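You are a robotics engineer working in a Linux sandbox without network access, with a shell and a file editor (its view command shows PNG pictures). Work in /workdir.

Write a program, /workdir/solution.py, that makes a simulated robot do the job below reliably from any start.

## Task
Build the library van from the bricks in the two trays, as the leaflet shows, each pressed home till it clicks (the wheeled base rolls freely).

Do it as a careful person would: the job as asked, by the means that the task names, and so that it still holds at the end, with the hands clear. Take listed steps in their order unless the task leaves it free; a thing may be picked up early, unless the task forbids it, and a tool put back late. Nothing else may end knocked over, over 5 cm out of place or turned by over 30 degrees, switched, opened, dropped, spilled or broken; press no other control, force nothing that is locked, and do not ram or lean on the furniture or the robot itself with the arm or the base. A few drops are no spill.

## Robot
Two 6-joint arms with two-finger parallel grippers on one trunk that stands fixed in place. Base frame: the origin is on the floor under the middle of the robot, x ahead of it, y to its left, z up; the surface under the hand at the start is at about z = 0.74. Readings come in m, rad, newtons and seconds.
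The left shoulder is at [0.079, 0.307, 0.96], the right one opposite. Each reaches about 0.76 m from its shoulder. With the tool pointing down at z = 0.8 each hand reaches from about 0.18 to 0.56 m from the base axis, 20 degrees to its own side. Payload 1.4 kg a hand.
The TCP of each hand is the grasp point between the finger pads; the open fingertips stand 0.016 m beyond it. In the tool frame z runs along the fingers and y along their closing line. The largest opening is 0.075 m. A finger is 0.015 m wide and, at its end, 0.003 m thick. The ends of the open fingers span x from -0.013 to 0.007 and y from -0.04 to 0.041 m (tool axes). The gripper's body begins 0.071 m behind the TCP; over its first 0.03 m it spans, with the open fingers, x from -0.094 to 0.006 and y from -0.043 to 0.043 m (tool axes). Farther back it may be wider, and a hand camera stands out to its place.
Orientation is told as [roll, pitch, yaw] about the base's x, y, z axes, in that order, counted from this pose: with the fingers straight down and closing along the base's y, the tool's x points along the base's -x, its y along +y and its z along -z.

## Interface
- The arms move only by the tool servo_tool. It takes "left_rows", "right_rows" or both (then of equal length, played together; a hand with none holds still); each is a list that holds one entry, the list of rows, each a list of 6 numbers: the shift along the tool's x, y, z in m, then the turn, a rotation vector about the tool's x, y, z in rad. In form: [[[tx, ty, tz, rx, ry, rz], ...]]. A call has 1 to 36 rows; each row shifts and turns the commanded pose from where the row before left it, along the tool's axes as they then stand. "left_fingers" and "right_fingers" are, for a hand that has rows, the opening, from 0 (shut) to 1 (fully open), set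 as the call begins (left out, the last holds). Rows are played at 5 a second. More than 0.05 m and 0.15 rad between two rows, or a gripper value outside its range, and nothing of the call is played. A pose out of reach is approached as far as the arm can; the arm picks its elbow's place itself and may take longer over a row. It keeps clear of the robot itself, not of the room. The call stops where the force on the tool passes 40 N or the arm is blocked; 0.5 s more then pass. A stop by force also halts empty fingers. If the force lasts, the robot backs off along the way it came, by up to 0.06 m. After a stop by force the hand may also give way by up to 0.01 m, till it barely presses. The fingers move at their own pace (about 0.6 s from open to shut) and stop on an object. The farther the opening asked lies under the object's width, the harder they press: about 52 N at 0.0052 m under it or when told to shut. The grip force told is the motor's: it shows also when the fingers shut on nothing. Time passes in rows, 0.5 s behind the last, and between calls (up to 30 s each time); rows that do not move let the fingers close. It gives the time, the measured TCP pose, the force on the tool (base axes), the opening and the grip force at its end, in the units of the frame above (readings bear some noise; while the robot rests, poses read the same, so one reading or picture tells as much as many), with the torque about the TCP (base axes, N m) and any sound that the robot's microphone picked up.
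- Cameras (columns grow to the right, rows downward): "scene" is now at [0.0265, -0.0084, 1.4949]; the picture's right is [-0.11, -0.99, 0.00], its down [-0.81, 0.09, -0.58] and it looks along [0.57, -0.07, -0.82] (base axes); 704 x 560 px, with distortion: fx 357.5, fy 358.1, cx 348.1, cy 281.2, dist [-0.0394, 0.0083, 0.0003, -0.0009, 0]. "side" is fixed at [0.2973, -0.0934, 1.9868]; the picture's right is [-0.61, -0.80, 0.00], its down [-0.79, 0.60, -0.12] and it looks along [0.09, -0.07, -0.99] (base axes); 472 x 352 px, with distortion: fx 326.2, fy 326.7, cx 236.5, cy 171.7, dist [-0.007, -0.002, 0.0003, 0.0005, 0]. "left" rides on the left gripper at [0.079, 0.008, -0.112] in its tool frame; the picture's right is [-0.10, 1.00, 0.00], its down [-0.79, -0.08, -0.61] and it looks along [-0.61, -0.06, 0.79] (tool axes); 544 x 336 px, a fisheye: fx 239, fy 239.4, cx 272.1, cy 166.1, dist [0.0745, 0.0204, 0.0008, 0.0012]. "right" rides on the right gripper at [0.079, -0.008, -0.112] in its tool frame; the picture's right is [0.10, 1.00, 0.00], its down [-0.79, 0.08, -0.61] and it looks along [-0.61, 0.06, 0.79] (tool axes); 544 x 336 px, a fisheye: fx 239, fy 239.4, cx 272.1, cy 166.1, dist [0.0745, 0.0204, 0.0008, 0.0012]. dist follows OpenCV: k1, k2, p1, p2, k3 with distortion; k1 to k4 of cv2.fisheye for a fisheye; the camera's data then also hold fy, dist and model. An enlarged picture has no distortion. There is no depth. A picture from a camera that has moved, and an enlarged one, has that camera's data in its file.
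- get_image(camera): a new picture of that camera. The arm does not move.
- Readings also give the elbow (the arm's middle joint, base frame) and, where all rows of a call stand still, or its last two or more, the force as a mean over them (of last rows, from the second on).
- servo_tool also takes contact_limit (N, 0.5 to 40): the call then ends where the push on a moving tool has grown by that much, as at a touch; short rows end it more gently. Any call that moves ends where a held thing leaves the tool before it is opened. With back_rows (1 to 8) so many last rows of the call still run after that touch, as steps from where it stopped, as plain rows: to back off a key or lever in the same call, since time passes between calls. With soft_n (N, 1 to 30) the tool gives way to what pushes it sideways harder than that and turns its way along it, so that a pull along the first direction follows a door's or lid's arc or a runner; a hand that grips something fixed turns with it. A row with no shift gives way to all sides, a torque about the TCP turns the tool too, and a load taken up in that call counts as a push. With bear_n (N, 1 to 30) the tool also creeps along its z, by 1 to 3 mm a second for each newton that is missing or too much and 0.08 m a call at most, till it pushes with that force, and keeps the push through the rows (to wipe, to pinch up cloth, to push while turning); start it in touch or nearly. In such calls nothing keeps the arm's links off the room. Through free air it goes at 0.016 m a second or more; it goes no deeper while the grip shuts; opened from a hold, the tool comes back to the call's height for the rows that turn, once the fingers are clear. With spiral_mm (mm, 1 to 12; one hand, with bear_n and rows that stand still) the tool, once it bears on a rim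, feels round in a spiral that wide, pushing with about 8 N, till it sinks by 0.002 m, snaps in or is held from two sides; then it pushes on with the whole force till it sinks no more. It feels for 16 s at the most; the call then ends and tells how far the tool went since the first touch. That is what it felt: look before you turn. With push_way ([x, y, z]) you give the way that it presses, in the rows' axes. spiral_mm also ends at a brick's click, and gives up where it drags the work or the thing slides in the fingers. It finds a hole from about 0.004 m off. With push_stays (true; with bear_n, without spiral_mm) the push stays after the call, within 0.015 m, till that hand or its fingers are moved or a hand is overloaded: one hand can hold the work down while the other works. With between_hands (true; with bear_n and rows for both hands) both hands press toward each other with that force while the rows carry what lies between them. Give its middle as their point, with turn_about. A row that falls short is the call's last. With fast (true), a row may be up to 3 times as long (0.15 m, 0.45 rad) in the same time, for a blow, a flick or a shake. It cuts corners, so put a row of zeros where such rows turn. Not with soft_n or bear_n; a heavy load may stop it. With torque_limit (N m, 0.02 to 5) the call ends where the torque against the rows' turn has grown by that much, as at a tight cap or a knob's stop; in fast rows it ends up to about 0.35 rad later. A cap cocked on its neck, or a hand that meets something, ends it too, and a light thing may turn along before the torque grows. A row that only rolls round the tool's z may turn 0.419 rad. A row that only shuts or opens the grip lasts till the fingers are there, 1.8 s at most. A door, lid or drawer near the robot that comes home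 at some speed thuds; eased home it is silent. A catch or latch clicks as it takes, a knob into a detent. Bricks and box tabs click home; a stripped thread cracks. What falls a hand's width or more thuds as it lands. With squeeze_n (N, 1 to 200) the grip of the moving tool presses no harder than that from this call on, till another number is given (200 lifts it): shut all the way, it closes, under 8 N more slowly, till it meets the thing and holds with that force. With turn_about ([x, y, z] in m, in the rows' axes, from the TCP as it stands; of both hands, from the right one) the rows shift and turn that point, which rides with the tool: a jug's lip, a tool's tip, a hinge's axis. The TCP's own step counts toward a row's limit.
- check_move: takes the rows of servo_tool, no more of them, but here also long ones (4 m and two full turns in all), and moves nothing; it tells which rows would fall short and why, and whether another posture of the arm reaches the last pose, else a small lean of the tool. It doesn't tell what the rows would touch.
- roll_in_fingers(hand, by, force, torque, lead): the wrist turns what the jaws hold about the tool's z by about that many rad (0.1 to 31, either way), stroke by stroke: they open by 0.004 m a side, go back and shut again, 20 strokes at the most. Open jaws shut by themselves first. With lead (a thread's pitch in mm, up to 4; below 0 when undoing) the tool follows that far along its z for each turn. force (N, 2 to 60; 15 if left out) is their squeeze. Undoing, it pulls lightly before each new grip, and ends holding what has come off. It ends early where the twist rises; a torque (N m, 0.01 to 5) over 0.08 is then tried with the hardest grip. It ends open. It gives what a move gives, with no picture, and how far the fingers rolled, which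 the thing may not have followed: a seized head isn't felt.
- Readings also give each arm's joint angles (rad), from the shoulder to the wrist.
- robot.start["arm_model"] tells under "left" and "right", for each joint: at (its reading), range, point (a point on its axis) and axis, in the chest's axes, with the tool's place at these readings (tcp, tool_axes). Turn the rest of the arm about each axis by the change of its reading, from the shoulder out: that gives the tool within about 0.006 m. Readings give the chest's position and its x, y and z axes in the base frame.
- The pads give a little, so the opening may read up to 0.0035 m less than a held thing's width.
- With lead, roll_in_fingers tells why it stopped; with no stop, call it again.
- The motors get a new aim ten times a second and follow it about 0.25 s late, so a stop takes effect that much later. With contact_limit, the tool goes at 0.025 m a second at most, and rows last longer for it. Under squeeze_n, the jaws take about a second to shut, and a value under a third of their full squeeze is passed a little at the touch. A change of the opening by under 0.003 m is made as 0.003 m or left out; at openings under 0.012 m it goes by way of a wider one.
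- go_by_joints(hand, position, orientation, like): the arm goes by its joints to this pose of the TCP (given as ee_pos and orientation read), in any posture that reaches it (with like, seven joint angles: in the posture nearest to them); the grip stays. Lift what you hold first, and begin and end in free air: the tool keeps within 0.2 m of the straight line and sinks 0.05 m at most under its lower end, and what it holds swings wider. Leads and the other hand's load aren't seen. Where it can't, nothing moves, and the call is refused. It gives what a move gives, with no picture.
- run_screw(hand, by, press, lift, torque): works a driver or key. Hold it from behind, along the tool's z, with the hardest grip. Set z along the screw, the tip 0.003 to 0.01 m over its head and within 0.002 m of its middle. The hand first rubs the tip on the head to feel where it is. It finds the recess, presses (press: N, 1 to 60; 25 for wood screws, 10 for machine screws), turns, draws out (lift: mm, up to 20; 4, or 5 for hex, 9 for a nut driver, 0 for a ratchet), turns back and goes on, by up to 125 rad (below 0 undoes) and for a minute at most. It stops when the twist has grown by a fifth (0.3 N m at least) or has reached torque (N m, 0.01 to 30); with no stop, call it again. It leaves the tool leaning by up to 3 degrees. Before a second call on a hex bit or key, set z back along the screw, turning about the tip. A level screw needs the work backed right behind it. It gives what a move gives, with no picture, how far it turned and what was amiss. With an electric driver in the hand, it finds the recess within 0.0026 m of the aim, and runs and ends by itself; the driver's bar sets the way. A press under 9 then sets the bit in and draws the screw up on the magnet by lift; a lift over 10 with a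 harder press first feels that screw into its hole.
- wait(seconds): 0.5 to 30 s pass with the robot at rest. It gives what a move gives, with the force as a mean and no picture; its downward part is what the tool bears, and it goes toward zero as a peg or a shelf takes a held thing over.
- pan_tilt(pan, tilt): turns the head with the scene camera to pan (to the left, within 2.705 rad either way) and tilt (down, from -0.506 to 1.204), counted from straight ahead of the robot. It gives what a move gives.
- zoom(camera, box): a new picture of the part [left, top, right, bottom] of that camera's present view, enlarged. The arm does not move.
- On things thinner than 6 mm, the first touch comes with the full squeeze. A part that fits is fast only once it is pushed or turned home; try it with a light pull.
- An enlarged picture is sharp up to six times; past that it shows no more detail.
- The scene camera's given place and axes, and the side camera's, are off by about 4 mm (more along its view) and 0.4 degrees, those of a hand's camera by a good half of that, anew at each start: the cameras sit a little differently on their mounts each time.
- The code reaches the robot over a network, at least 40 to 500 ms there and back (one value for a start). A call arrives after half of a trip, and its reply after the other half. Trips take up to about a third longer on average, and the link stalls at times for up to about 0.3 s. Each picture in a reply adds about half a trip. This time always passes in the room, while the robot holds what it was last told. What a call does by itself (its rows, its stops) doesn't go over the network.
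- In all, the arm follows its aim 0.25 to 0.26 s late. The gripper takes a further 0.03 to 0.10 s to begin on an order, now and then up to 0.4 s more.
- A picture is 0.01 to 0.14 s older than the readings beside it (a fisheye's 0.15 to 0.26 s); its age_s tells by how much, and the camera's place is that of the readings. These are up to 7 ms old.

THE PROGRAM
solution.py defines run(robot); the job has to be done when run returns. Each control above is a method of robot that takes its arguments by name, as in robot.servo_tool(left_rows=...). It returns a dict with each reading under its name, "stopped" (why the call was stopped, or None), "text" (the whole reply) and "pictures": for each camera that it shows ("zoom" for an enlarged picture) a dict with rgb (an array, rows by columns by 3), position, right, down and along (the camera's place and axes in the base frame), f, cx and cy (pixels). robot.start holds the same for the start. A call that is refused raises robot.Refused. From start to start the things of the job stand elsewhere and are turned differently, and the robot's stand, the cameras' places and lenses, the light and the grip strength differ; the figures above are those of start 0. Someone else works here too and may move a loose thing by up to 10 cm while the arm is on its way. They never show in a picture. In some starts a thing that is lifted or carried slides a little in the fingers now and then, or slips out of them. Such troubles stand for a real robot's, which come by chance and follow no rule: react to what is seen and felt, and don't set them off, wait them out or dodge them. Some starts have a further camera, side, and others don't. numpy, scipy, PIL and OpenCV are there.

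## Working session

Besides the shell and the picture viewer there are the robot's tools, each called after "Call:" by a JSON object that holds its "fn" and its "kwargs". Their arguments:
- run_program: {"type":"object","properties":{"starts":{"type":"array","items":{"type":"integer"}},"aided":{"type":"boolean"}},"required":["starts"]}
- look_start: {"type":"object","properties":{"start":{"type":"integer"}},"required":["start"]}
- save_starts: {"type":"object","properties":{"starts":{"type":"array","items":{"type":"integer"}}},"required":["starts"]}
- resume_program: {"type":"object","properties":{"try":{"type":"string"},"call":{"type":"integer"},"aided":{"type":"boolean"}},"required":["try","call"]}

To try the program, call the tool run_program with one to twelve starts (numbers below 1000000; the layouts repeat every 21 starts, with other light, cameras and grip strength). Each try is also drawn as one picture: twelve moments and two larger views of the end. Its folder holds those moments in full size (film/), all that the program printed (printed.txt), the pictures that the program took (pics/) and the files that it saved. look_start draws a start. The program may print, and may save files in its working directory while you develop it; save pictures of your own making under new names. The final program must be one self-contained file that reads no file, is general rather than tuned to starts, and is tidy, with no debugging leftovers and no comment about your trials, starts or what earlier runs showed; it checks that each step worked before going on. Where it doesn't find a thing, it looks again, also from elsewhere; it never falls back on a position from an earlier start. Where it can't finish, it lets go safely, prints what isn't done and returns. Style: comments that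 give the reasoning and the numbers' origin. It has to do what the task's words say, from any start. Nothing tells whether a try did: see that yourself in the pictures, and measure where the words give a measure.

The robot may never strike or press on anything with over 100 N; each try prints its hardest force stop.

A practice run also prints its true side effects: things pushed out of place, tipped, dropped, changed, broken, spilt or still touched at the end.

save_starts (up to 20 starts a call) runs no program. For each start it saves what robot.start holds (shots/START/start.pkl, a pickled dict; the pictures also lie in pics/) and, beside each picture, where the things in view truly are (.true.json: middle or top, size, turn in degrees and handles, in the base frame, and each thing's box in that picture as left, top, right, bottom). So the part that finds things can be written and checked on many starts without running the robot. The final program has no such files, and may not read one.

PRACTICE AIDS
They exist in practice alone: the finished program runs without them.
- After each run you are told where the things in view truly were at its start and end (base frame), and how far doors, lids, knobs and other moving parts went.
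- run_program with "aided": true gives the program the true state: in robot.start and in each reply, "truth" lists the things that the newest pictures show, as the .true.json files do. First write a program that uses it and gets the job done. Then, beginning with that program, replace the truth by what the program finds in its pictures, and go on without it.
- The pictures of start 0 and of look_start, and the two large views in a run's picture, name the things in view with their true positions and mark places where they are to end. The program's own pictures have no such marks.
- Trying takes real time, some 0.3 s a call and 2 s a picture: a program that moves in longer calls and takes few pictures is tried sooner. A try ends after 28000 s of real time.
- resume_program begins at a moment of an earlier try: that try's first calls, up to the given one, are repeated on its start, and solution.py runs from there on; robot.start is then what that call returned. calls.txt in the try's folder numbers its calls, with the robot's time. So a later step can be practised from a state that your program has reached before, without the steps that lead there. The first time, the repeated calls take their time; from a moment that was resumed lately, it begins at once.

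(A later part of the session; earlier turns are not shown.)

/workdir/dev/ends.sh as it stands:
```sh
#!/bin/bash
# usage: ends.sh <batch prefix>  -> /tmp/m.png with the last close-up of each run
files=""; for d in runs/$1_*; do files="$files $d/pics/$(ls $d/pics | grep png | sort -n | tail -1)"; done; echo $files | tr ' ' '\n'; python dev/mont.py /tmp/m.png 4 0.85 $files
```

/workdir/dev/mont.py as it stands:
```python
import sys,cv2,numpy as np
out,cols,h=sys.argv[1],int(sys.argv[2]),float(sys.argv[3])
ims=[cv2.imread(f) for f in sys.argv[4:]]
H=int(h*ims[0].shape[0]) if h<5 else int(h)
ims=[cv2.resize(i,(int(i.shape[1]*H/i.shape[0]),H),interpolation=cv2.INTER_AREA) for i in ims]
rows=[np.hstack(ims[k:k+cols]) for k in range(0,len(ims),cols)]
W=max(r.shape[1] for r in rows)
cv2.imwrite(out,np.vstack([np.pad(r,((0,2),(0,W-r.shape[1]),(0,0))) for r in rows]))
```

Call:
{"fn": "run_program", "kwargs": {"starts": [180,181,182,183,184,185,186,187,188,197,200,205]}}

```text
start 180: the program ran to its end; ended at 2365 s after 1317 calls; force stops 0; side effects: none; picture: runs/056_start180/film.png
truly, at the start (base frame, m): black wheeled base middle [0.615, -0.06, 0.758], turned -74.0 degrees; teal two-by-four brick middle [0.47, -0.367, 0.758], turned -84.0 degrees; teal two-by-four brick middle [0.413, -0.126, 0.752], turned -147.0 degrees; teal two-by-four brick middle [0.334, 0.051, 0.752], turned -50.0 degrees; teal two-by-four sloped brick middle [0.37, -0.043, 0.752], turned -32.0 degrees; red one-by-two brick middle [0.456, 0.003, 0.752], turned -114.0 degrees; yellow one-by-two brick middle [0.421, 0.109, 0.758], turned 98.0 degrees; blue one-by-two brick middle [0.656, 0.096, 0.758], turned 176.0 degrees; green one-by-two brick middle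 [0.338, -0.338, 0.752], turned -48.0 degrees; purple one-by-two brick middle [0.628, -0.404, 0.758], turned -70.0 degrees; orange one-by-two brick middle [0.441, 0.412, 0.752], turned -121.0 degrees; white one-by-two window frame middle [0.336, -0.463, 0.761], turned 103.0 degrees; white one-by-two window frame middle [0.448, -0.464, 0.767], turned 150.0 degrees; white one-by-four window frame middle [0.475, -0.185, 0.761], turned -89.0 degrees; white one-by-four window frame middle [0.596, -0.305, 0.767], turned -119.0 degrees; teal two-by-four building plate middle [0.627, 0.223, 0.751], turned -94.0 degrees
truly, at the end (base frame, m): black wheeled base middle [0.401, -0.136, 0.758], turned -63.0 degrees; teal two-by-four brick middle [0.43, -0.158, 0.784], turned -63.0 degrees; teal two-by-four brick middle [0.401, -0.172, 0.784], turned -63.0 degrees; teal two-by-four brick middle [0.394, -0.122, 0.784], turned 27.0 degrees; teal two-by-four sloped brick middle [0.379, -0.093, 0.784], turned 117.0 degrees; red one-by-two brick middle [0.419, -0.172, 0.803], turned 27.0 degrees; yellow one-by-two brick middle [0.412, -0.158, 0.803], turned 27.0 degrees; blue one-by-two brick middle [0.405, -0.143, 0.803], turned 27.0 degrees; green one-by-two brick middle [0.419, -0.172, 0.822], turned 27.0 degrees; purple one-by-two brick middle [0.412, -0.158, 0.822], turned 26.0 degrees; orange one-by-two brick middle [0.405, -0.143, 0.822], turned 26.0 degrees; white one-by-two window frame middle [0.372, -0.133, 0.813], turned -63.0 degrees; white one-by-two window frame middle [0.415, -0.111, 0.812], turned -63.0 degrees; white one-by-four window frame middle [0.383, -0.101, 0.813], turned 27.0 degrees; white one-by-four window frame middle [0.426, -0.186, 0.812], turned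 -153.0 degrees; teal two-by-four building plate middle [0.43, -0.158, 0.835], turned 117.0 degrees
Starting the step anew: the orange brick 1x2 is not where it was.
Starting the step anew: the left hand does not get to the white plate 3x4.

start 181: the program ran to its end; ended at 2105 s after 1154 calls; force stops 0; side effects: none; picture: runs/056_start181/film.png
truly, at the start (base frame, m): black wheeled base middle [0.485, -0.04, 0.758], turned 132.0 degrees; teal two-by-four brick middle [0.359, -0.564, 0.752], turned -157.0 degrees; teal two-by-four brick middle [0.369, -0.426, 0.758], turned -104.0 degrees; teal two-by-four brick middle [0.337, -0.059, 0.752], turned 37.0 degrees; teal two-by-four sloped brick middle [0.482, -0.176, 0.752], turned 46.0 degrees; red one-by-two brick middle [0.501, 0.189, 0.758], turned 96.0 degrees; yellow one-by-two brick middle [0.41, 0.24, 0.758], turned -33.0 degrees; blue one-by-two brick middle [0.372, 0.033, 0.752], turned -56.0 degrees; green one-by-two brick middle [0.556, -0.303, 0.758], turned -35.0 degrees; purple one-by-two brick middle [0.429, -0.477, 0.758], turned -8.0 degrees; orange one-by-two brick middle [0.292, 0.072, 0.752], turned 13.0 degrees; white one-by-two window frame middle [0.289, 0.034, 0.761], turned 2.0 degrees; white one-by-two window frame middle [0.438, -0.325, 0.767], turned 25.0 degrees; white one-by-four window frame middle [0.514, -0.363, 0.767], turned 27.0 degrees; white one-by-four window frame middle [0.365, -0.135, 0.761], turned -134.0 degrees; teal two-by-four building plate middle [0.377, 0.426, 0.745], turned 77.0 degrees
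truly, at the end (base frame, m): black wheeled base middle [0.361, -0.121, 0.758], turned 127.0 degrees; teal two-by-four brick middle [0.394, -0.137, 0.784], turned -53.0 degrees; teal two-by-four brick middle [0.352, -0.108, 0.784], turned 37.0 degrees; teal two-by-four brick middle [0.368, -0.156, 0.784], turned 127.0 degrees; teal two-by-four sloped brick middle [0.332, -0.083, 0.784], turned 127.0 degrees; red one-by-two brick middle [0.386, -0.153, 0.803], turned -143.0 degrees; yellow one-by-two brick middle [0.376, -0.14, 0.803], turned 37.0 degrees; blue one-by-two brick middle [0.366, -0.127, 0.803], turned 37.0 degrees; green one-by-two brick middle [0.386, -0.153, 0.822], turned 37.0 degrees; purple one-by-two brick middle [0.376, -0.14, 0.822], turned 37.0 degrees; orange one-by-two brick middle [0.366, -0.127, 0.822], turned 37.0 degrees; white one-by-two window frame middle [0.371, -0.094, 0.813], turned 127.0 degrees; white one-by-two window frame middle [0.333, -0.123, 0.813], turned 127.0 degrees; white one-by-four window frame middle [0.395, -0.166, 0.812], turned 37.0 degrees; white one-by-four window frame middle [0.337, -0.089, 0.813], turned 37.0 degrees; teal two-by-four building plate middle [0.368, -0.156, 0.835], turned -53.0 degrees
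Starting the step anew: the teal slope 2x4 is not where it was.

start 182: the program ran to its end; ended at 3169 s after 1658 calls; force stops 0; side effects: none; picture: runs/056_start182/film.png
truly, at the start (base frame, m): black wheeled base middle [0.559, -0.065, 0.758], turned 93.0 degrees; teal two-by-four brick middle [0.398, -0.483, 0.758], turned 147.0 degrees; teal two-by-four brick middle [0.57, -0.313, 0.758], turned -178.0 degrees; teal two-by-four brick middle [0.325, 0.238, 0.752], turned 179.0 degrees; teal two-by-four sloped brick middle [0.457, -0.137, 0.752], turned -84.0 degrees; red one-by-two brick middle [0.41, 0.254, 0.758], turned -5.0 degrees; yellow one-by-two brick middle [0.614, 0.26, 0.758], turned -12.0 degrees; blue one-by-two brick middle [0.572, 0.297, 0.758], turned -77.0 degrees; green one-by-two brick middle [0.374, -0.143, 0.752], turned 99.0 degrees; purple one-by-two brick middle [0.594, -0.413, 0.758], turned 58.0 degrees; orange one-by-two brick middle [0.341, 0.374, 0.752], turned 141.0 degrees; white one-by-two window frame middle [0.473, -0.2, 0.761], turned -165.0 degrees; white one-by-two window frame middle [0.445, -0.594, 0.761], turned 166.0 degrees; white one-by-four window frame middle [0.527, -0.403, 0.767], turned -132.0 degrees; white one-by-four window frame middle [0.313, -0.412, 0.761], turned 81.0 degrees; teal two-by-four building plate middle [0.567, 0.111, 0.751], turned -127.0 degrees
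truly, at the end (base frame, m): black wheeled base middle [0.4, -0.177, 0.758], turned 115.0 degrees; teal two-by-four brick middle [0.399, -0.212, 0.784], turned 115.0 degrees; teal two-by-four brick middle [0.393, -0.162, 0.784], turned 25.0 degrees; teal two-by-four brick middle [0.428, -0.199, 0.784], turned -65.0 degrees; teal two-by-four sloped brick middle [0.379, -0.133, 0.784], turned 115.0 degrees; red one-by-two brick middle [0.417, -0.213, 0.803], turned -154.0 degrees; yellow one-by-two brick middle [0.41, -0.198, 0.803], turned 26.0 degrees; blue one-by-two brick middle [0.403, -0.184, 0.803], turned -155.0 degrees; green one-by-two brick middle [0.417, -0.213, 0.822], turned -154.0 degrees; purple one-by-two brick middle [0.41, -0.198, 0.822], turned -154.0 degrees; orange one-by-two brick middle [0.403, -0.184, 0.822], turned -155.0 degrees; white one-by-two window frame middle [0.371, -0.172, 0.812], turned 115.0 degrees; white one-by-two window frame middle [0.415, -0.152, 0.813], turned 115.0 degrees; white one-by-four window frame middle [0.424, -0.227, 0.812], turned -155.0 degrees; white one-by-four window frame middle [0.383, -0.14, 0.812], turned -155.0 degrees; teal two-by-four building plate middle [0.428, -0.199, 0.835], turned -65.0 degrees
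Starting the step anew: the red brick 1x2 does not find its studs.

start 183: the program ran to its end; ended at 2582 s after 1333 calls; force stops 0; side effects: none; picture: runs/056_start183/film.png
truly, at the start (base frame, m): black wheeled base middle [0.501, -0.014, 0.758], turned 97.0 degrees; teal two-by-four brick middle [0.554, -0.399, 0.758], turned -80.0 degrees; teal two-by-four brick middle [0.458, -0.516, 0.752], turned -46.0 degrees; teal two-by-four brick middle [0.385, -0.017, 0.752], turned 161.0 degrees; teal two-by-four sloped brick middle [0.29, 0.009, 0.752], turned 41.0 degrees; red one-by-two brick middle [0.413, 0.537, 0.752], turned 32.0 degrees; yellow one-by-two brick middle [0.539, 0.334, 0.758], turned -73.0 degrees; blue one-by-two brick middle [0.429, 0.236, 0.758], turned 133.0 degrees; green one-by-two brick middle [0.346, -0.084, 0.752], turned 67.0 degrees; purple one-by-two brick middle [0.556, -0.303, 0.758], turned -98.0 degrees; orange one-by-two brick middle [0.29, 0.181, 0.752], turned -5.0 degrees; white one-by-two window frame middle [0.442, -0.263, 0.767], turned -164.0 degrees; white one-by-two window frame middle [0.41, -0.091, 0.761], turned -106.0 degrees; white one-by-four window frame middle [0.406, -0.406, 0.767], turned -42.0 degrees; white one-by-four window frame middle [0.481, -0.376, 0.767], turned 98.0 degrees; teal two-by-four building plate middle [0.571, 0.468, 0.745], turned -8.0 degrees
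truly, at the end (base frame, m): black wheeled base middle [0.351, 0.071, 0.758], turned 51.0 degrees; teal two-by-four brick middle [0.361, 0.084, 0.784], turned -39.0 degrees; teal two-by-four brick middle [0.343, 0.036, 0.784], turned -129.0 degrees; teal two-by-four brick middle [0.318, 0.057, 0.784], turned -129.0 degrees; teal two-by-four sloped brick middle [0.381, 0.109, 0.784], turned 51.0 degrees; red one-by-two brick middle [0.326, 0.04, 0.803], turned -39.0 degrees; yellow one-by-two brick middle [0.336, 0.053, 0.803], turned -39.0 degrees; blue one-by-two brick middle [0.346, 0.065, 0.803], turned 141.0 degrees; green one-by-two brick middle [0.326, 0.04, 0.822], turned 141.0 degrees; purple one-by-two brick middle [0.336, 0.053, 0.822], turned 141.0 degrees; orange one-by-two brick middle [0.346, 0.065, 0.822], turned 141.0 degrees; white one-by-two window frame middle [0.342, 0.099, 0.812], turned 51.0 degrees; white one-by-two window frame middle [0.379, 0.069, 0.812], turned 51.0 degrees; white one-by-four window frame middle [0.376, 0.103, 0.813], turned 141.0 degrees; white one-by-four window frame middle [0.316, 0.028, 0.813], turned 141.0 degrees; teal two-by-four building plate middle [0.343, 0.036, 0.835], turned -129.0 degrees
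Starting the step anew: the green brick 1x2 is not where it was.

start 184: the program ran to its end; ended at 1262 s after 621 calls; force stops 7, the hardest at 42 N; side effects: none; picture: runs/056_start184/film.png
truly, at the start (base frame, m): black wheeled base middle [0.534, -0.041, 0.758], turned 73.0 degrees; teal two-by-four brick middle [0.604, -0.231, 0.752], turned 96.0 degrees; teal two-by-four brick middle [0.444, -0.198, 0.752], turned 51.0 degrees; teal two-by-four brick middle [0.453, 0.207, 0.758], turned 64.0 degrees; teal two-by-four sloped brick middle [0.664, -0.168, 0.752], turned -172.0 degrees; red one-by-two brick middle [0.659, 0.029, 0.752], turned 22.0 degrees; yellow one-by-two brick middle [0.403, 0.125, 0.758], turned 164.0 degrees; blue one-by-two brick middle [0.635, 0.195, 0.758], turned -94.0 degrees; green one-by-two brick middle [0.539, -0.519, 0.758], turned 91.0 degrees; purple one-by-two brick middle [0.359, -0.108, 0.752], turned -73.0 degrees; orange one-by-two brick middle [0.491, 0.429, 0.752], turned 44.0 degrees; white one-by-two window frame middle [0.411, -0.518, 0.767], turned -171.0 degrees; white one-by-two window frame middle [0.646, -0.387, 0.767], turned 82.0 degrees; white one-by-four window frame middle [0.521, -0.18, 0.761], turned -148.0 degrees; white one-by-four window frame middle [0.342, -0.207, 0.761], turned 172.0 degrees; teal two-by-four building plate middle [0.316, 0.139, 0.745], turned 81.0 degrees
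truly, at the end (base frame, m): black wheeled base middle [0.394, -0.153, 0.758], turned -98.0 degrees; teal two-by-four brick middle [0.392, -0.169, 0.784], turned 172.0 degrees; teal two-by-four brick middle [0.415, -0.123, 0.784], turned 82.0 degrees; teal two-by-four brick middle [0.383, -0.119, 0.784], turned -98.0 degrees; teal two-by-four sloped brick middle [0.388, -0.2, 0.784], turned -98.0 degrees; red one-by-two brick middle [0.4, -0.113, 0.803], turned 172.0 degrees; yellow one-by-two brick middle [0.398, -0.129, 0.806], turned -8.0 degrees; blue one-by-two brick middle [0.395, -0.145, 0.803], turned -8.0 degrees; green one-by-two brick middle [0.541, -0.519, 0.758], turned 90.0 degrees; purple one-by-two brick middle [0.328, -0.074, 0.752], turned -120.0 degrees; orange one-by-two brick middle [0.491, 0.429, 0.752], turned 44.0 degrees; white one-by-two window frame middle [0.413, -0.517, 0.767], turned -172.0 degrees; white one-by-two window frame middle [0.649, -0.388, 0.767], turned 82.0 degrees; white one-by-four window frame middle [0.495, -0.149, 0.761], turned -165.0 degrees; white one-by-four window frame middle [0.419, -0.432, 0.767], turned 167.0 degrees; teal two-by-four building plate middle [0.316, 0.139, 0.745], turned 81.0 degrees
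Starting the step anew: the right arm was stopped: stopped in row 12 (right hand): the force on the tool passed its limit at 41 N (the readings are from after the stop); the commanded pose is now the measured one.
Starting the step anew: the right arm was stopped: stopped in row 13 (right hand): the force on the tool passed its limit at 40 N (the readings are from after the stop); the commanded pose is now the measured one.
Starting the step anew: the right arm was stopped: stopped in row 12 (right hand): the force on the tool passed its limit at 42 N (the readings are from after the stop); the commanded pose is now the measured one.
Starting the step anew: the right arm was stopped: stopped in row 13 (right hand): the force on the tool passed its limit at 41 N (the readings are from after the stop); the commanded pose is now the measured one.
Starting the step anew: the right arm was stopped: stopped in row 12 (right hand): the force on the tool passed its limit at 41 N (the readings are from after the stop); the commanded pose is now the measured one.
Starting the step anew: the right arm was stopped: stopped in row 13 (right hand): the force on the tool passed its limit at 42 N (the readings are from after the stop); the commanded pose is now the measured one.
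Starting the step anew: the right arm was stopped: stopped in row 13 (right hand): the force on the tool passed its limit at 41 N (the readings are from after the stop); the commanded pose is now the measured one.
Starting the step anew: the blue brick 1x2 is not where it was.
Starting the step anew: the black base is not where it was.
Not done: the blue brick 1x2 at (-0.5, 0) is not mounted.
Not done: the green brick 1x2 at (-2.5, 0) is not mounted.
Not done: the purple brick 1x2 at (-1.5, 0) is not mounted.
Not done: the orange brick 1x2 at (-0.5, 0) is not mounted.
Not done: the white window 1x2 at (1, -1.5) is not mounted.
Not done: the white window 1x2 at (1, 1.5) is not mounted.
Not done: the white window 1x4 at (2.5, 0) is not mounted.
Not done: the white window 1x4 at (-3.5, 0) is not mounted.
Not done: the teal plate 2x4 at (-2, -1) is not mounted.
Not done: the teal plate 2x4 at (-2, 1) is not mounted.
Not done: the white plate 3x4 at (1.5, 0) is not mounted.
Not done: the yellow slope 2x2 at (-1, 0) is not mounted.
Not done: the orange round 1x1 at (1.5, -0.5) is not mounted.
Not done: the yellow slope 2x2 at (-3, 0) is not mounted.
Not done: 10 of the mounted parts have not clicked.

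start 185: the program ran to its end; ended at 2637 s after 1294 calls; force stops 0; side effects: none; picture: runs/056_start185/film.png
truly, at the start (base frame, m): black wheeled base middle [0.456, 0.005, 0.758], turned -3.0 degrees; teal two-by-four brick middle [0.503, -0.228, 0.758], turned 6.0 degrees; teal two-by-four brick middle [0.581, -0.481, 0.752], turned -29.0 degrees; teal two-by-four brick middle [0.424, 0.101, 0.752], turned -8.0 degrees; teal two-by-four sloped brick middle [0.343, -0.093, 0.752], turned 106.0 degrees; red one-by-two brick middle [0.452, 0.208, 0.758], turned -121.0 degrees; yellow one-by-two brick middle [0.284, 0.349, 0.752], turned -91.0 degrees; blue one-by-two brick middle [0.343, 0.36, 0.758], turned 78.0 degrees; green one-by-two brick middle [0.263, -0.306, 0.752], turned -52.0 degrees; purple one-by-two brick middle [0.517, -0.118, 0.752], turned 53.0 degrees; orange one-by-two brick middle [0.283, 0.247, 0.752], turned -56.0 degrees; white one-by-two window frame middle [0.456, -0.519, 0.761], turned 107.0 degrees; white one-by-two window frame middle [0.566, -0.293, 0.767], turned 4.0 degrees; white one-by-four window frame middle [0.275, -0.221, 0.761], turned 159.0 degrees; white one-by-four window frame middle [0.323, 0.091, 0.761], turned -72.0 degrees; teal two-by-four building plate middle [0.569, 0.391, 0.751], turned -53.0 degrees
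truly, at the end (base frame, m): black wheeled base middle [0.353, -0.073, 0.758], turned -51.0 degrees; teal two-by-four brick middle [0.361, -0.108, 0.784], turned -51.0 degrees; teal two-by-four brick middle [0.343, -0.06, 0.784], turned -141.0 degrees; teal two-by-four brick middle [0.386, -0.087, 0.784], turned -51.0 degrees; teal two-by-four sloped brick middle [0.323, -0.035, 0.784], turned 129.0 degrees; red one-by-two brick middle [0.378, -0.104, 0.803], turned -141.0 degrees; yellow one-by-two brick middle [0.368, -0.091, 0.803], turned 39.0 degrees; blue one-by-two brick middle [0.358, -0.079, 0.803], turned -141.0 degrees; green one-by-two brick middle [0.378, -0.104, 0.822], turned -141.0 degrees; purple one-by-two brick middle [0.368, -0.091, 0.822], turned -141.0 degrees; orange one-by-two brick middle [0.358, -0.079, 0.822], turned 39.0 degrees; white one-by-two window frame middle [0.324, -0.075, 0.813], turned -51.0 degrees; white one-by-two window frame middle [0.362, -0.045, 0.812], turned -51.0 degrees; white one-by-four window frame middle [0.328, -0.042, 0.813], turned -141.0 degrees; white one-by-four window frame middle [0.388, -0.116, 0.813], turned -141.0 degrees; teal two-by-four building plate middle [0.361, -0.108, 0.835], turned -51.0 degrees

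start 186: the program ran to its end; ended at 2728 s after 1553 calls; force stops 0; side effects: none; picture: runs/056_start186/film.png
truly, at the start (base frame, m): black wheeled base middle [0.504, 0.009, 0.758], turned -73.0 degrees; teal two-by-four brick middle [0.477, -0.391, 0.758], turned -175.0 degrees; teal two-by-four brick middle [0.373, -0.088, 0.752], turned -139.0 degrees; teal two-by-four brick middle [0.4, 0.046, 0.752], turned -68.0 degrees; teal two-by-four sloped brick middle [0.285, -0.014, 0.752], turned -99.0 degrees; red one-by-two brick middle [0.619, 0.04, 0.752], turned 91.0 degrees; yellow one-by-two brick middle [0.333, 0.365, 0.758], turned -56.0 degrees; blue one-by-two brick middle [0.377, 0.155, 0.752], turned -127.0 degrees; green one-by-two brick middle [0.555, -0.336, 0.758], turned -135.0 degrees; purple one-by-two brick middle [0.425, -0.264, 0.758], turned -150.0 degrees; orange one-by-two brick middle [0.368, 0.255, 0.758], turned 17.0 degrees; white one-by-two window frame middle [0.656, -0.01, 0.761], turned 64.0 degrees; white one-by-two window frame middle [0.548, -0.4, 0.767], turned 87.0 degrees; white one-by-four window frame middle [0.565, -0.207, 0.767], turned -6.0 degrees; white one-by-four window frame middle [0.379, -0.03, 0.761], turned -1.0 degrees; teal two-by-four building plate middle [0.646, 0.542, 0.745], turned 147.0 degrees
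truly, at the end (base frame, m): black wheeled base middle [0.339, 0.088, 0.758], turned -124.0 degrees; teal two-by-four brick middle [0.348, 0.101, 0.784], turned -34.0 degrees; teal two-by-four brick middle [0.334, 0.052, 0.784], turned -124.0 degrees; teal two-by-four brick middle [0.308, 0.07, 0.784], turned -124.0 degrees; teal two-by-four sloped brick middle [0.366, 0.127, 0.784], turned 56.0 degrees; red one-by-two brick middle [0.316, 0.055, 0.803], turned 146.0 degrees; yellow one-by-two brick middle [0.325, 0.068, 0.803], turned -34.0 degrees; blue one-by-two brick middle [0.334, 0.081, 0.803], turned -34.0 degrees; green one-by-two brick middle [0.316, 0.055, 0.822], turned 146.0 degrees; purple one-by-two brick middle [0.326, 0.068, 0.822], turned -34.0 degrees; orange one-by-two brick middle [0.335, 0.081, 0.822], turned 146.0 degrees; white one-by-two window frame middle [0.368, 0.087, 0.812], turned 56.0 degrees; white one-by-two window frame middle [0.328, 0.114, 0.813], turned 56.0 degrees; white one-by-four window frame middle [0.307, 0.041, 0.813], turned 146.0 degrees; white one-by-four window frame middle [0.361, 0.121, 0.813], turned 146.0 degrees; teal two-by-four building plate middle [0.334, 0.052, 0.835], turned 56.0 degrees
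Starting the step anew: the teal brick 2x4 lies elsewhere than was thought.
Starting the step anew: the white plate 3x4 does not find its studs.

start 187: the program ran to its end; ended at 2190 s after 1207 calls; force stops 0; side effects: none; picture: runs/056_start187/film.png
truly, at the start (base frame, m): black wheeled base middle [0.55, -0.121, 0.758], turned -151.0 degrees; teal two-by-four brick middle [0.445, -0.599, 0.752], turned -154.0 degrees; teal two-by-four brick middle [0.363, -0.159, 0.752], turned -97.0 degrees; teal two-by-four brick middle [0.643, 0.401, 0.752], turned 25.0 degrees; teal two-by-four sloped brick middle [0.496, -0.387, 0.758], turned -163.0 degrees; red one-by-two brick middle [0.28, -0.001, 0.752], turned 160.0 degrees; yellow one-by-two brick middle [0.431, 0.157, 0.758], turned -107.0 degrees; blue one-by-two brick middle [0.574, 0.287, 0.758], turned 58.0 degrees; green one-by-two brick middle [0.571, -0.401, 0.758], turned -67.0 degrees; purple one-by-two brick middle [0.572, -0.334, 0.758], turned -126.0 degrees; orange one-by-two brick middle [0.433, 0.088, 0.758], turned -8.0 degrees; white one-by-two window frame middle [0.334, -0.523, 0.767], turned 171.0 degrees; white one-by-two window frame middle [0.407, -0.414, 0.767], turned 136.0 degrees; white one-by-four window frame middle [0.454, -0.23, 0.761], turned 24.0 degrees; white one-by-four window frame middle [0.294, -0.203, 0.761], turned 56.0 degrees; teal two-by-four building plate middle [0.556, 0.184, 0.751], turned 122.0 degrees
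truly, at the end (base frame, m): black wheeled base middle [0.401, -0.154, 0.758], turned 113.0 degrees; teal two-by-four brick middle [0.403, -0.119, 0.784], turned -67.0 degrees; teal two-by-four brick middle [0.374, -0.131, 0.784], turned 113.0 degrees; teal two-by-four brick middle [0.407, -0.169, 0.784], turned -157.0 degrees; teal two-by-four sloped brick middle [0.42, -0.198, 0.784], turned -67.0 degrees; red one-by-two brick middle [0.385, -0.118, 0.803], turned -157.0 degrees; yellow one-by-two brick middle [0.391, -0.132, 0.803], turned 23.0 degrees; blue one-by-two brick middle [0.398, -0.147, 0.803], turned -157.0 degrees; green one-by-two brick middle [0.385, -0.118, 0.822], turned 23.0 degrees; purple one-by-two brick middle [0.391, -0.132, 0.822], turned 23.0 degrees; orange one-by-two brick middle [0.398, -0.147, 0.822], turned -157.0 degrees; white one-by-two window frame middle [0.429, -0.16, 0.813], turned 113.0 degrees; white one-by-two window frame middle [0.385, -0.179, 0.813], turned 113.0 degrees; white one-by-four window frame middle [0.417, -0.191, 0.812], turned 23.0 degrees; white one-by-four window frame middle [0.379, -0.103, 0.813], turned 23.0 degrees; teal two-by-four building plate middle [0.403, -0.119, 0.835], turned -67.0 degrees

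start 188: the program ran to its end; ended at 2051 s after 1115 calls; force stops 0; side effects: none; picture: runs/056_start188/film.png
truly, at the start (base frame, m): black wheeled base middle [0.496, 0.027, 0.758], turned -176.0 degrees; teal two-by-four brick middle [0.35, -0.466, 0.752], turned -52.0 degrees; teal two-by-four brick middle [0.445, -0.197, 0.758], turned -44.0 degrees; teal two-by-four brick middle [0.373, 0.301, 0.758], turned -109.0 degrees; teal two-by-four sloped brick middle [0.475, 0.136, 0.752], turned 27.0 degrees; red one-by-two brick middle [0.578, 0.25, 0.758], turned -120.0 degrees; yellow one-by-two brick middle [0.405, 0.111, 0.752], turned 30.0 degrees; blue one-by-two brick middle [0.532, 0.234, 0.758], turned -166.0 degrees; green one-by-two brick middle [0.469, -0.33, 0.758], turned -46.0 degrees; purple one-by-two brick middle [0.344, -0.085, 0.752], turned 79.0 degrees; orange one-by-two brick middle [0.408, 0.429, 0.758], turned 27.0 degrees; white one-by-two window frame middle [0.428, -0.27, 0.767], turned -104.0 degrees; white one-by-two window frame middle [0.356, -0.24, 0.767], turned 76.0 degrees; white one-by-four window frame middle [0.612, -0.227, 0.767], turned -136.0 degrees; white one-by-four window frame middle [0.336, 0.039, 0.761], turned 23.0 degrees; teal two-by-four building plate middle [0.563, 0.549, 0.745], turned -95.0 degrees
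truly, at the end (base frame, m): black wheeled base middle [0.338, 0.095, 0.758], turned -125.0 degrees; teal two-by-four brick middle [0.332, 0.059, 0.784], turned 55.0 degrees; teal two-by-four brick middle [0.347, 0.108, 0.784], turned 145.0 degrees; teal two-by-four brick middle [0.306, 0.078, 0.784], turned -125.0 degrees; teal two-by-four sloped brick middle [0.366, 0.134, 0.784], turned 55.0 degrees; red one-by-two brick middle [0.315, 0.062, 0.803], turned -36.0 degrees; yellow one-by-two brick middle [0.324, 0.075, 0.803], turned 145.0 degrees; blue one-by-two brick middle [0.333, 0.088, 0.803], turned 145.0 degrees; green one-by-two brick middle [0.315, 0.062, 0.822], turned 144.0 degrees; purple one-by-two brick middle [0.324, 0.075, 0.822], turned 145.0 degrees; orange one-by-two brick middle [0.333, 0.088, 0.822], turned 145.0 degrees; white one-by-two window frame middle [0.366, 0.094, 0.813], turned -125.0 degrees; white one-by-two window frame middle [0.327, 0.122, 0.813], turned 54.0 degrees; white one-by-four window frame middle [0.305, 0.049, 0.813], turned -36.0 degrees; white one-by-four window frame middle [0.361, 0.127, 0.813], turned 144.0 degrees; teal two-by-four building plate middle [0.332, 0.059, 0.835], turned -126.0 degrees

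start 197: the program ran to its end; ended at 2876 s after 1384 calls; force stops 0; side effects: none; picture: runs/056_start197/film.png
truly, at the start (base frame, m): black wheeled base middle [0.58, 0.006, 0.758], turned 165.0 degrees; teal two-by-four brick middle [0.553, -0.528, 0.752], turned -28.0 degrees; teal two-by-four brick middle [0.646, -0.339, 0.758], turned -79.0 degrees; teal two-by-four brick middle [0.609, 0.338, 0.758], turned -76.0 degrees; teal two-by-four sloped brick middle [0.43, 0.005, 0.752], turned -179.0 degrees; red one-by-two brick middle [0.68, 0.4, 0.758], turned -156.0 degrees; yellow one-by-two brick middle [0.575, 0.253, 0.758], turned -77.0 degrees; blue one-by-two brick middle [0.374, 0.374, 0.752], turned 158.0 degrees; green one-by-two brick middle [0.432, -0.215, 0.758], turned 148.0 degrees; purple one-by-two brick middle [0.431, -0.354, 0.758], turned 78.0 degrees; orange one-by-two brick middle [0.56, 0.407, 0.758], turned 169.0 degrees; white one-by-two window frame middle [0.531, -0.088, 0.761], turned 141.0 degrees; white one-by-two window frame middle [0.361, -0.37, 0.761], turned 89.0 degrees; white one-by-four window frame middle [0.576, -0.32, 0.767], turned -174.0 degrees; white one-by-four window frame middle [0.701, 0.011, 0.761], turned -57.0 degrees; teal two-by-four building plate middle [0.595, 0.133, 0.745], turned -115.0 degrees
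truly, at the end (base frame, m): black wheeled base middle [0.466, -0.254, 0.764], turned -85.0 degrees; teal two-by-four brick middle [0.447, -0.223, 0.79], turned 95.0 degrees; teal two-by-four brick middle [0.467, -0.27, 0.79], turned -175.0 degrees; teal two-by-four brick middle [0.479, -0.22, 0.79], turned -85.0 degrees; teal two-by-four sloped brick middle [0.47, -0.301, 0.79], turned -85.0 degrees; red one-by-two brick middle [0.463, -0.214, 0.809], turned 5.0 degrees; yellow one-by-two brick middle [0.464, -0.23, 0.809], turned -176.0 degrees; blue one-by-two brick middle [0.465, -0.246, 0.809], turned -176.0 degrees; green one-by-two brick middle [0.463, -0.214, 0.828], turned -175.0 degrees; purple one-by-two brick middle [0.464, -0.23, 0.828], turned 4.0 degrees; orange one-by-two brick middle [0.465, -0.246, 0.828], turned 4.0 degrees; white one-by-two window frame middle [0.491, -0.268, 0.818], turned -85.0 degrees; white one-by-two window frame middle [0.443, -0.272, 0.819], turned 95.0 degrees; white one-by-four window frame middle [0.469, -0.293, 0.819], turned 5.0 degrees; white one-by-four window frame middle [0.461, -0.198, 0.819], turned 5.0 degrees; teal two-by-four building plate middle [0.479, -0.22, 0.841], turned -85.0 degrees
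Starting the step anew: the teal brick 2x4 is not where it was.
Starting the step anew: the white window 1x4 is not where it was.
Starting the step anew: the white window 1x4 is not where it was.

start 200: the program ran to its end; ended at 2726 s after 1165 calls; force stops 0; side effects: none; picture: runs/056_start200/film.png
truly, at the start (base frame, m): black wheeled base middle [0.58, -0.123, 0.758], turned 158.0 degrees; teal two-by-four brick middle [0.59, -0.433, 0.758], turned 141.0 degrees; teal two-by-four brick middle [0.509, -0.321, 0.758], turned -96.0 degrees; teal two-by-four brick middle [0.412, -0.028, 0.752], turned 114.0 degrees; teal two-by-four sloped brick middle [0.595, -0.323, 0.758], turned -113.0 degrees; red one-by-two brick middle [0.532, 0.284, 0.758], turned 103.0 degrees; yellow one-by-two brick middle [0.332, -0.069, 0.752], turned 155.0 degrees; blue one-by-two brick middle [0.427, 0.376, 0.752], turned -152.0 degrees; green one-by-two brick middle [0.546, -0.507, 0.758], turned 1.0 degrees; purple one-by-two brick middle [0.393, -0.203, 0.752], turned -160.0 degrees; orange one-by-two brick middle [0.288, 0.05, 0.752], turned 169.0 degrees; white one-by-two window frame middle [0.396, -0.144, 0.761], turned -30.0 degrees; white one-by-two window frame middle [0.301, -0.576, 0.761], turned -140.0 degrees; white one-by-four window frame middle [0.464, -0.199, 0.761], turned -82.0 degrees; white one-by-four window frame middle [0.485, -0.449, 0.767], turned 146.0 degrees; teal two-by-four building plate middle [0.554, 0.159, 0.751], turned 24.0 degrees
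truly, at the end (base frame, m): black wheeled base middle [0.363, -0.139, 0.758], turned -63.0 degrees; teal two-by-four brick middle [0.37, -0.154, 0.784], turned 27.0 degrees; teal two-by-four brick middle [0.334, -0.118, 0.784], turned 117.0 degrees; teal two-by-four brick middle [0.363, -0.104, 0.784], turned 117.0 degrees; teal two-by-four sloped brick middle [0.385, -0.182, 0.784], turned -63.0 degrees; red one-by-two brick middle [0.345, -0.104, 0.803], turned -153.0 degrees; yellow one-by-two brick middle [0.352, -0.118, 0.803], turned -153.0 degrees; blue one-by-two brick middle [0.359, -0.132, 0.803], turned -153.0 degrees; green one-by-two brick middle [0.345, -0.104, 0.822], turned -153.0 degrees; purple one-by-two brick middle [0.352, -0.118, 0.822], turned -154.0 degrees; orange one-by-two brick middle [0.36, -0.132, 0.822], turned 26.0 degrees; white one-by-two window frame middle [0.349, -0.164, 0.813], turned -63.0 degrees; white one-by-two window frame middle [0.392, -0.143, 0.813], turned 117.0 degrees; white one-by-four window frame middle [0.338, -0.089, 0.813], turned 27.0 degrees; white one-by-four window frame middle [0.381, -0.175, 0.813], turned 27.0 degrees; teal two-by-four building plate middle [0.363, -0.104, 0.835], turned 117.0 degrees
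Starting the step anew: the teal brick 2x4 lies elsewhere than was thought.

start 205: the program ran to its end; ended at 2738 s after 1519 calls; force stops 0; side effects: none; picture: runs/056_start205/film.png
truly, at the start (base frame, m): black wheeled base middle [0.534, -0.041, 0.758], turned 73.0 degrees; teal two-by-four brick middle [0.604, -0.231, 0.752], turned 96.0 degrees; teal two-by-four brick middle [0.444, -0.198, 0.752], turned 51.0 degrees; teal two-by-four brick middle [0.453, 0.207, 0.758], turned 64.0 degrees; teal two-by-four sloped brick middle [0.664, -0.168, 0.752], turned -172.0 degrees; red one-by-two brick middle [0.659, 0.029, 0.752], turned 22.0 degrees; yellow one-by-two brick middle [0.403, 0.125, 0.758], turned 164.0 degrees; blue one-by-two brick middle [0.635, 0.195, 0.758], turned -94.0 degrees; green one-by-two brick middle [0.539, -0.519, 0.758], turned 91.0 degrees; purple one-by-two brick middle [0.359, -0.108, 0.752], turned -73.0 degrees; orange one-by-two brick middle [0.491, 0.429, 0.752], turned 44.0 degrees; white one-by-two window frame middle [0.411, -0.518, 0.767], turned -171.0 degrees; white one-by-two window frame middle [0.646, -0.387, 0.767], turned 82.0 degrees; white one-by-four window frame middle [0.521, -0.18, 0.761], turned -148.0 degrees; white one-by-four window frame middle [0.342, -0.207, 0.761], turned 172.0 degrees; teal two-by-four building plate middle [0.316, 0.139, 0.745], turned 81.0 degrees
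truly, at the end (base frame, m): black wheeled base middle [0.402, -0.198, 0.758], turned 112.0 degrees; teal two-by-four brick middle [0.396, -0.183, 0.784], turned 22.0 degrees; teal two-by-four brick middle [0.399, -0.233, 0.784], turned -68.0 degrees; teal two-by-four brick middle [0.429, -0.221, 0.784], turned 112.0 degrees; teal two-by-four sloped brick middle [0.384, -0.153, 0.784], turned 112.0 degrees; red one-by-two brick middle [0.417, -0.235, 0.803], turned 22.0 degrees; yellow one-by-two brick middle [0.411, -0.22, 0.803], turned -158.0 degrees; blue one-by-two brick middle [0.405, -0.205, 0.803], turned 22.0 degrees; green one-by-two brick middle [0.417, -0.235, 0.822], turned 22.0 degrees; purple one-by-two brick middle [0.411, -0.22, 0.822], turned 22.0 degrees; orange one-by-two brick middle [0.405, -0.205, 0.822], turned -158.0 degrees; white one-by-two window frame middle [0.374, -0.192, 0.813], turned -68.0 degrees; white one-by-two window frame middle [0.418, -0.174, 0.813], turned -68.0 degrees; white one-by-four window frame middle [0.423, -0.249, 0.813], turned -158.0 degrees; white one-by-four window frame middle [0.387, -0.16, 0.813], turned -158.0 degrees; teal two-by-four building plate middle [0.399, -0.233, 0.835], turned -68.0 degrees
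Starting the step anew: the white window 1x4 is not where it was.
```

```bash
cd /workdir && bash dev/ends.sh 056 >/dev/null; ls runs/056_start184; grep -n -i "stop" runs/056_start184/calls.txt | head -30; wc -l runs/056_start184/calls.txt; sed -n 1,5p runs/056_start184/calls.txt; wc -l src/*.py
```

```text
calls.txt
film
film.png
pics
printed.txt
solution.py
621 runs/056_start184/calls.txt
1 2.9 s servo_tool
2 5.7 s servo_tool
3 7.0 s pan_tilt
4 7.2 s get_image
5 7.8 s zoom
    98 src/10_math.py
   296 src/20_shapes.py
    34 src/25_gripper.py
   231 src/30_vision.py
   390 src/35_survey.py
   224 src/40_arm.py
   168 src/45_hand.py
   149 src/50_plan.py
   313 src/60_work.py
   327 src/70_fetch.py
   417 src/80_mount.py
   209 src/90_run.py
  2856 total
```

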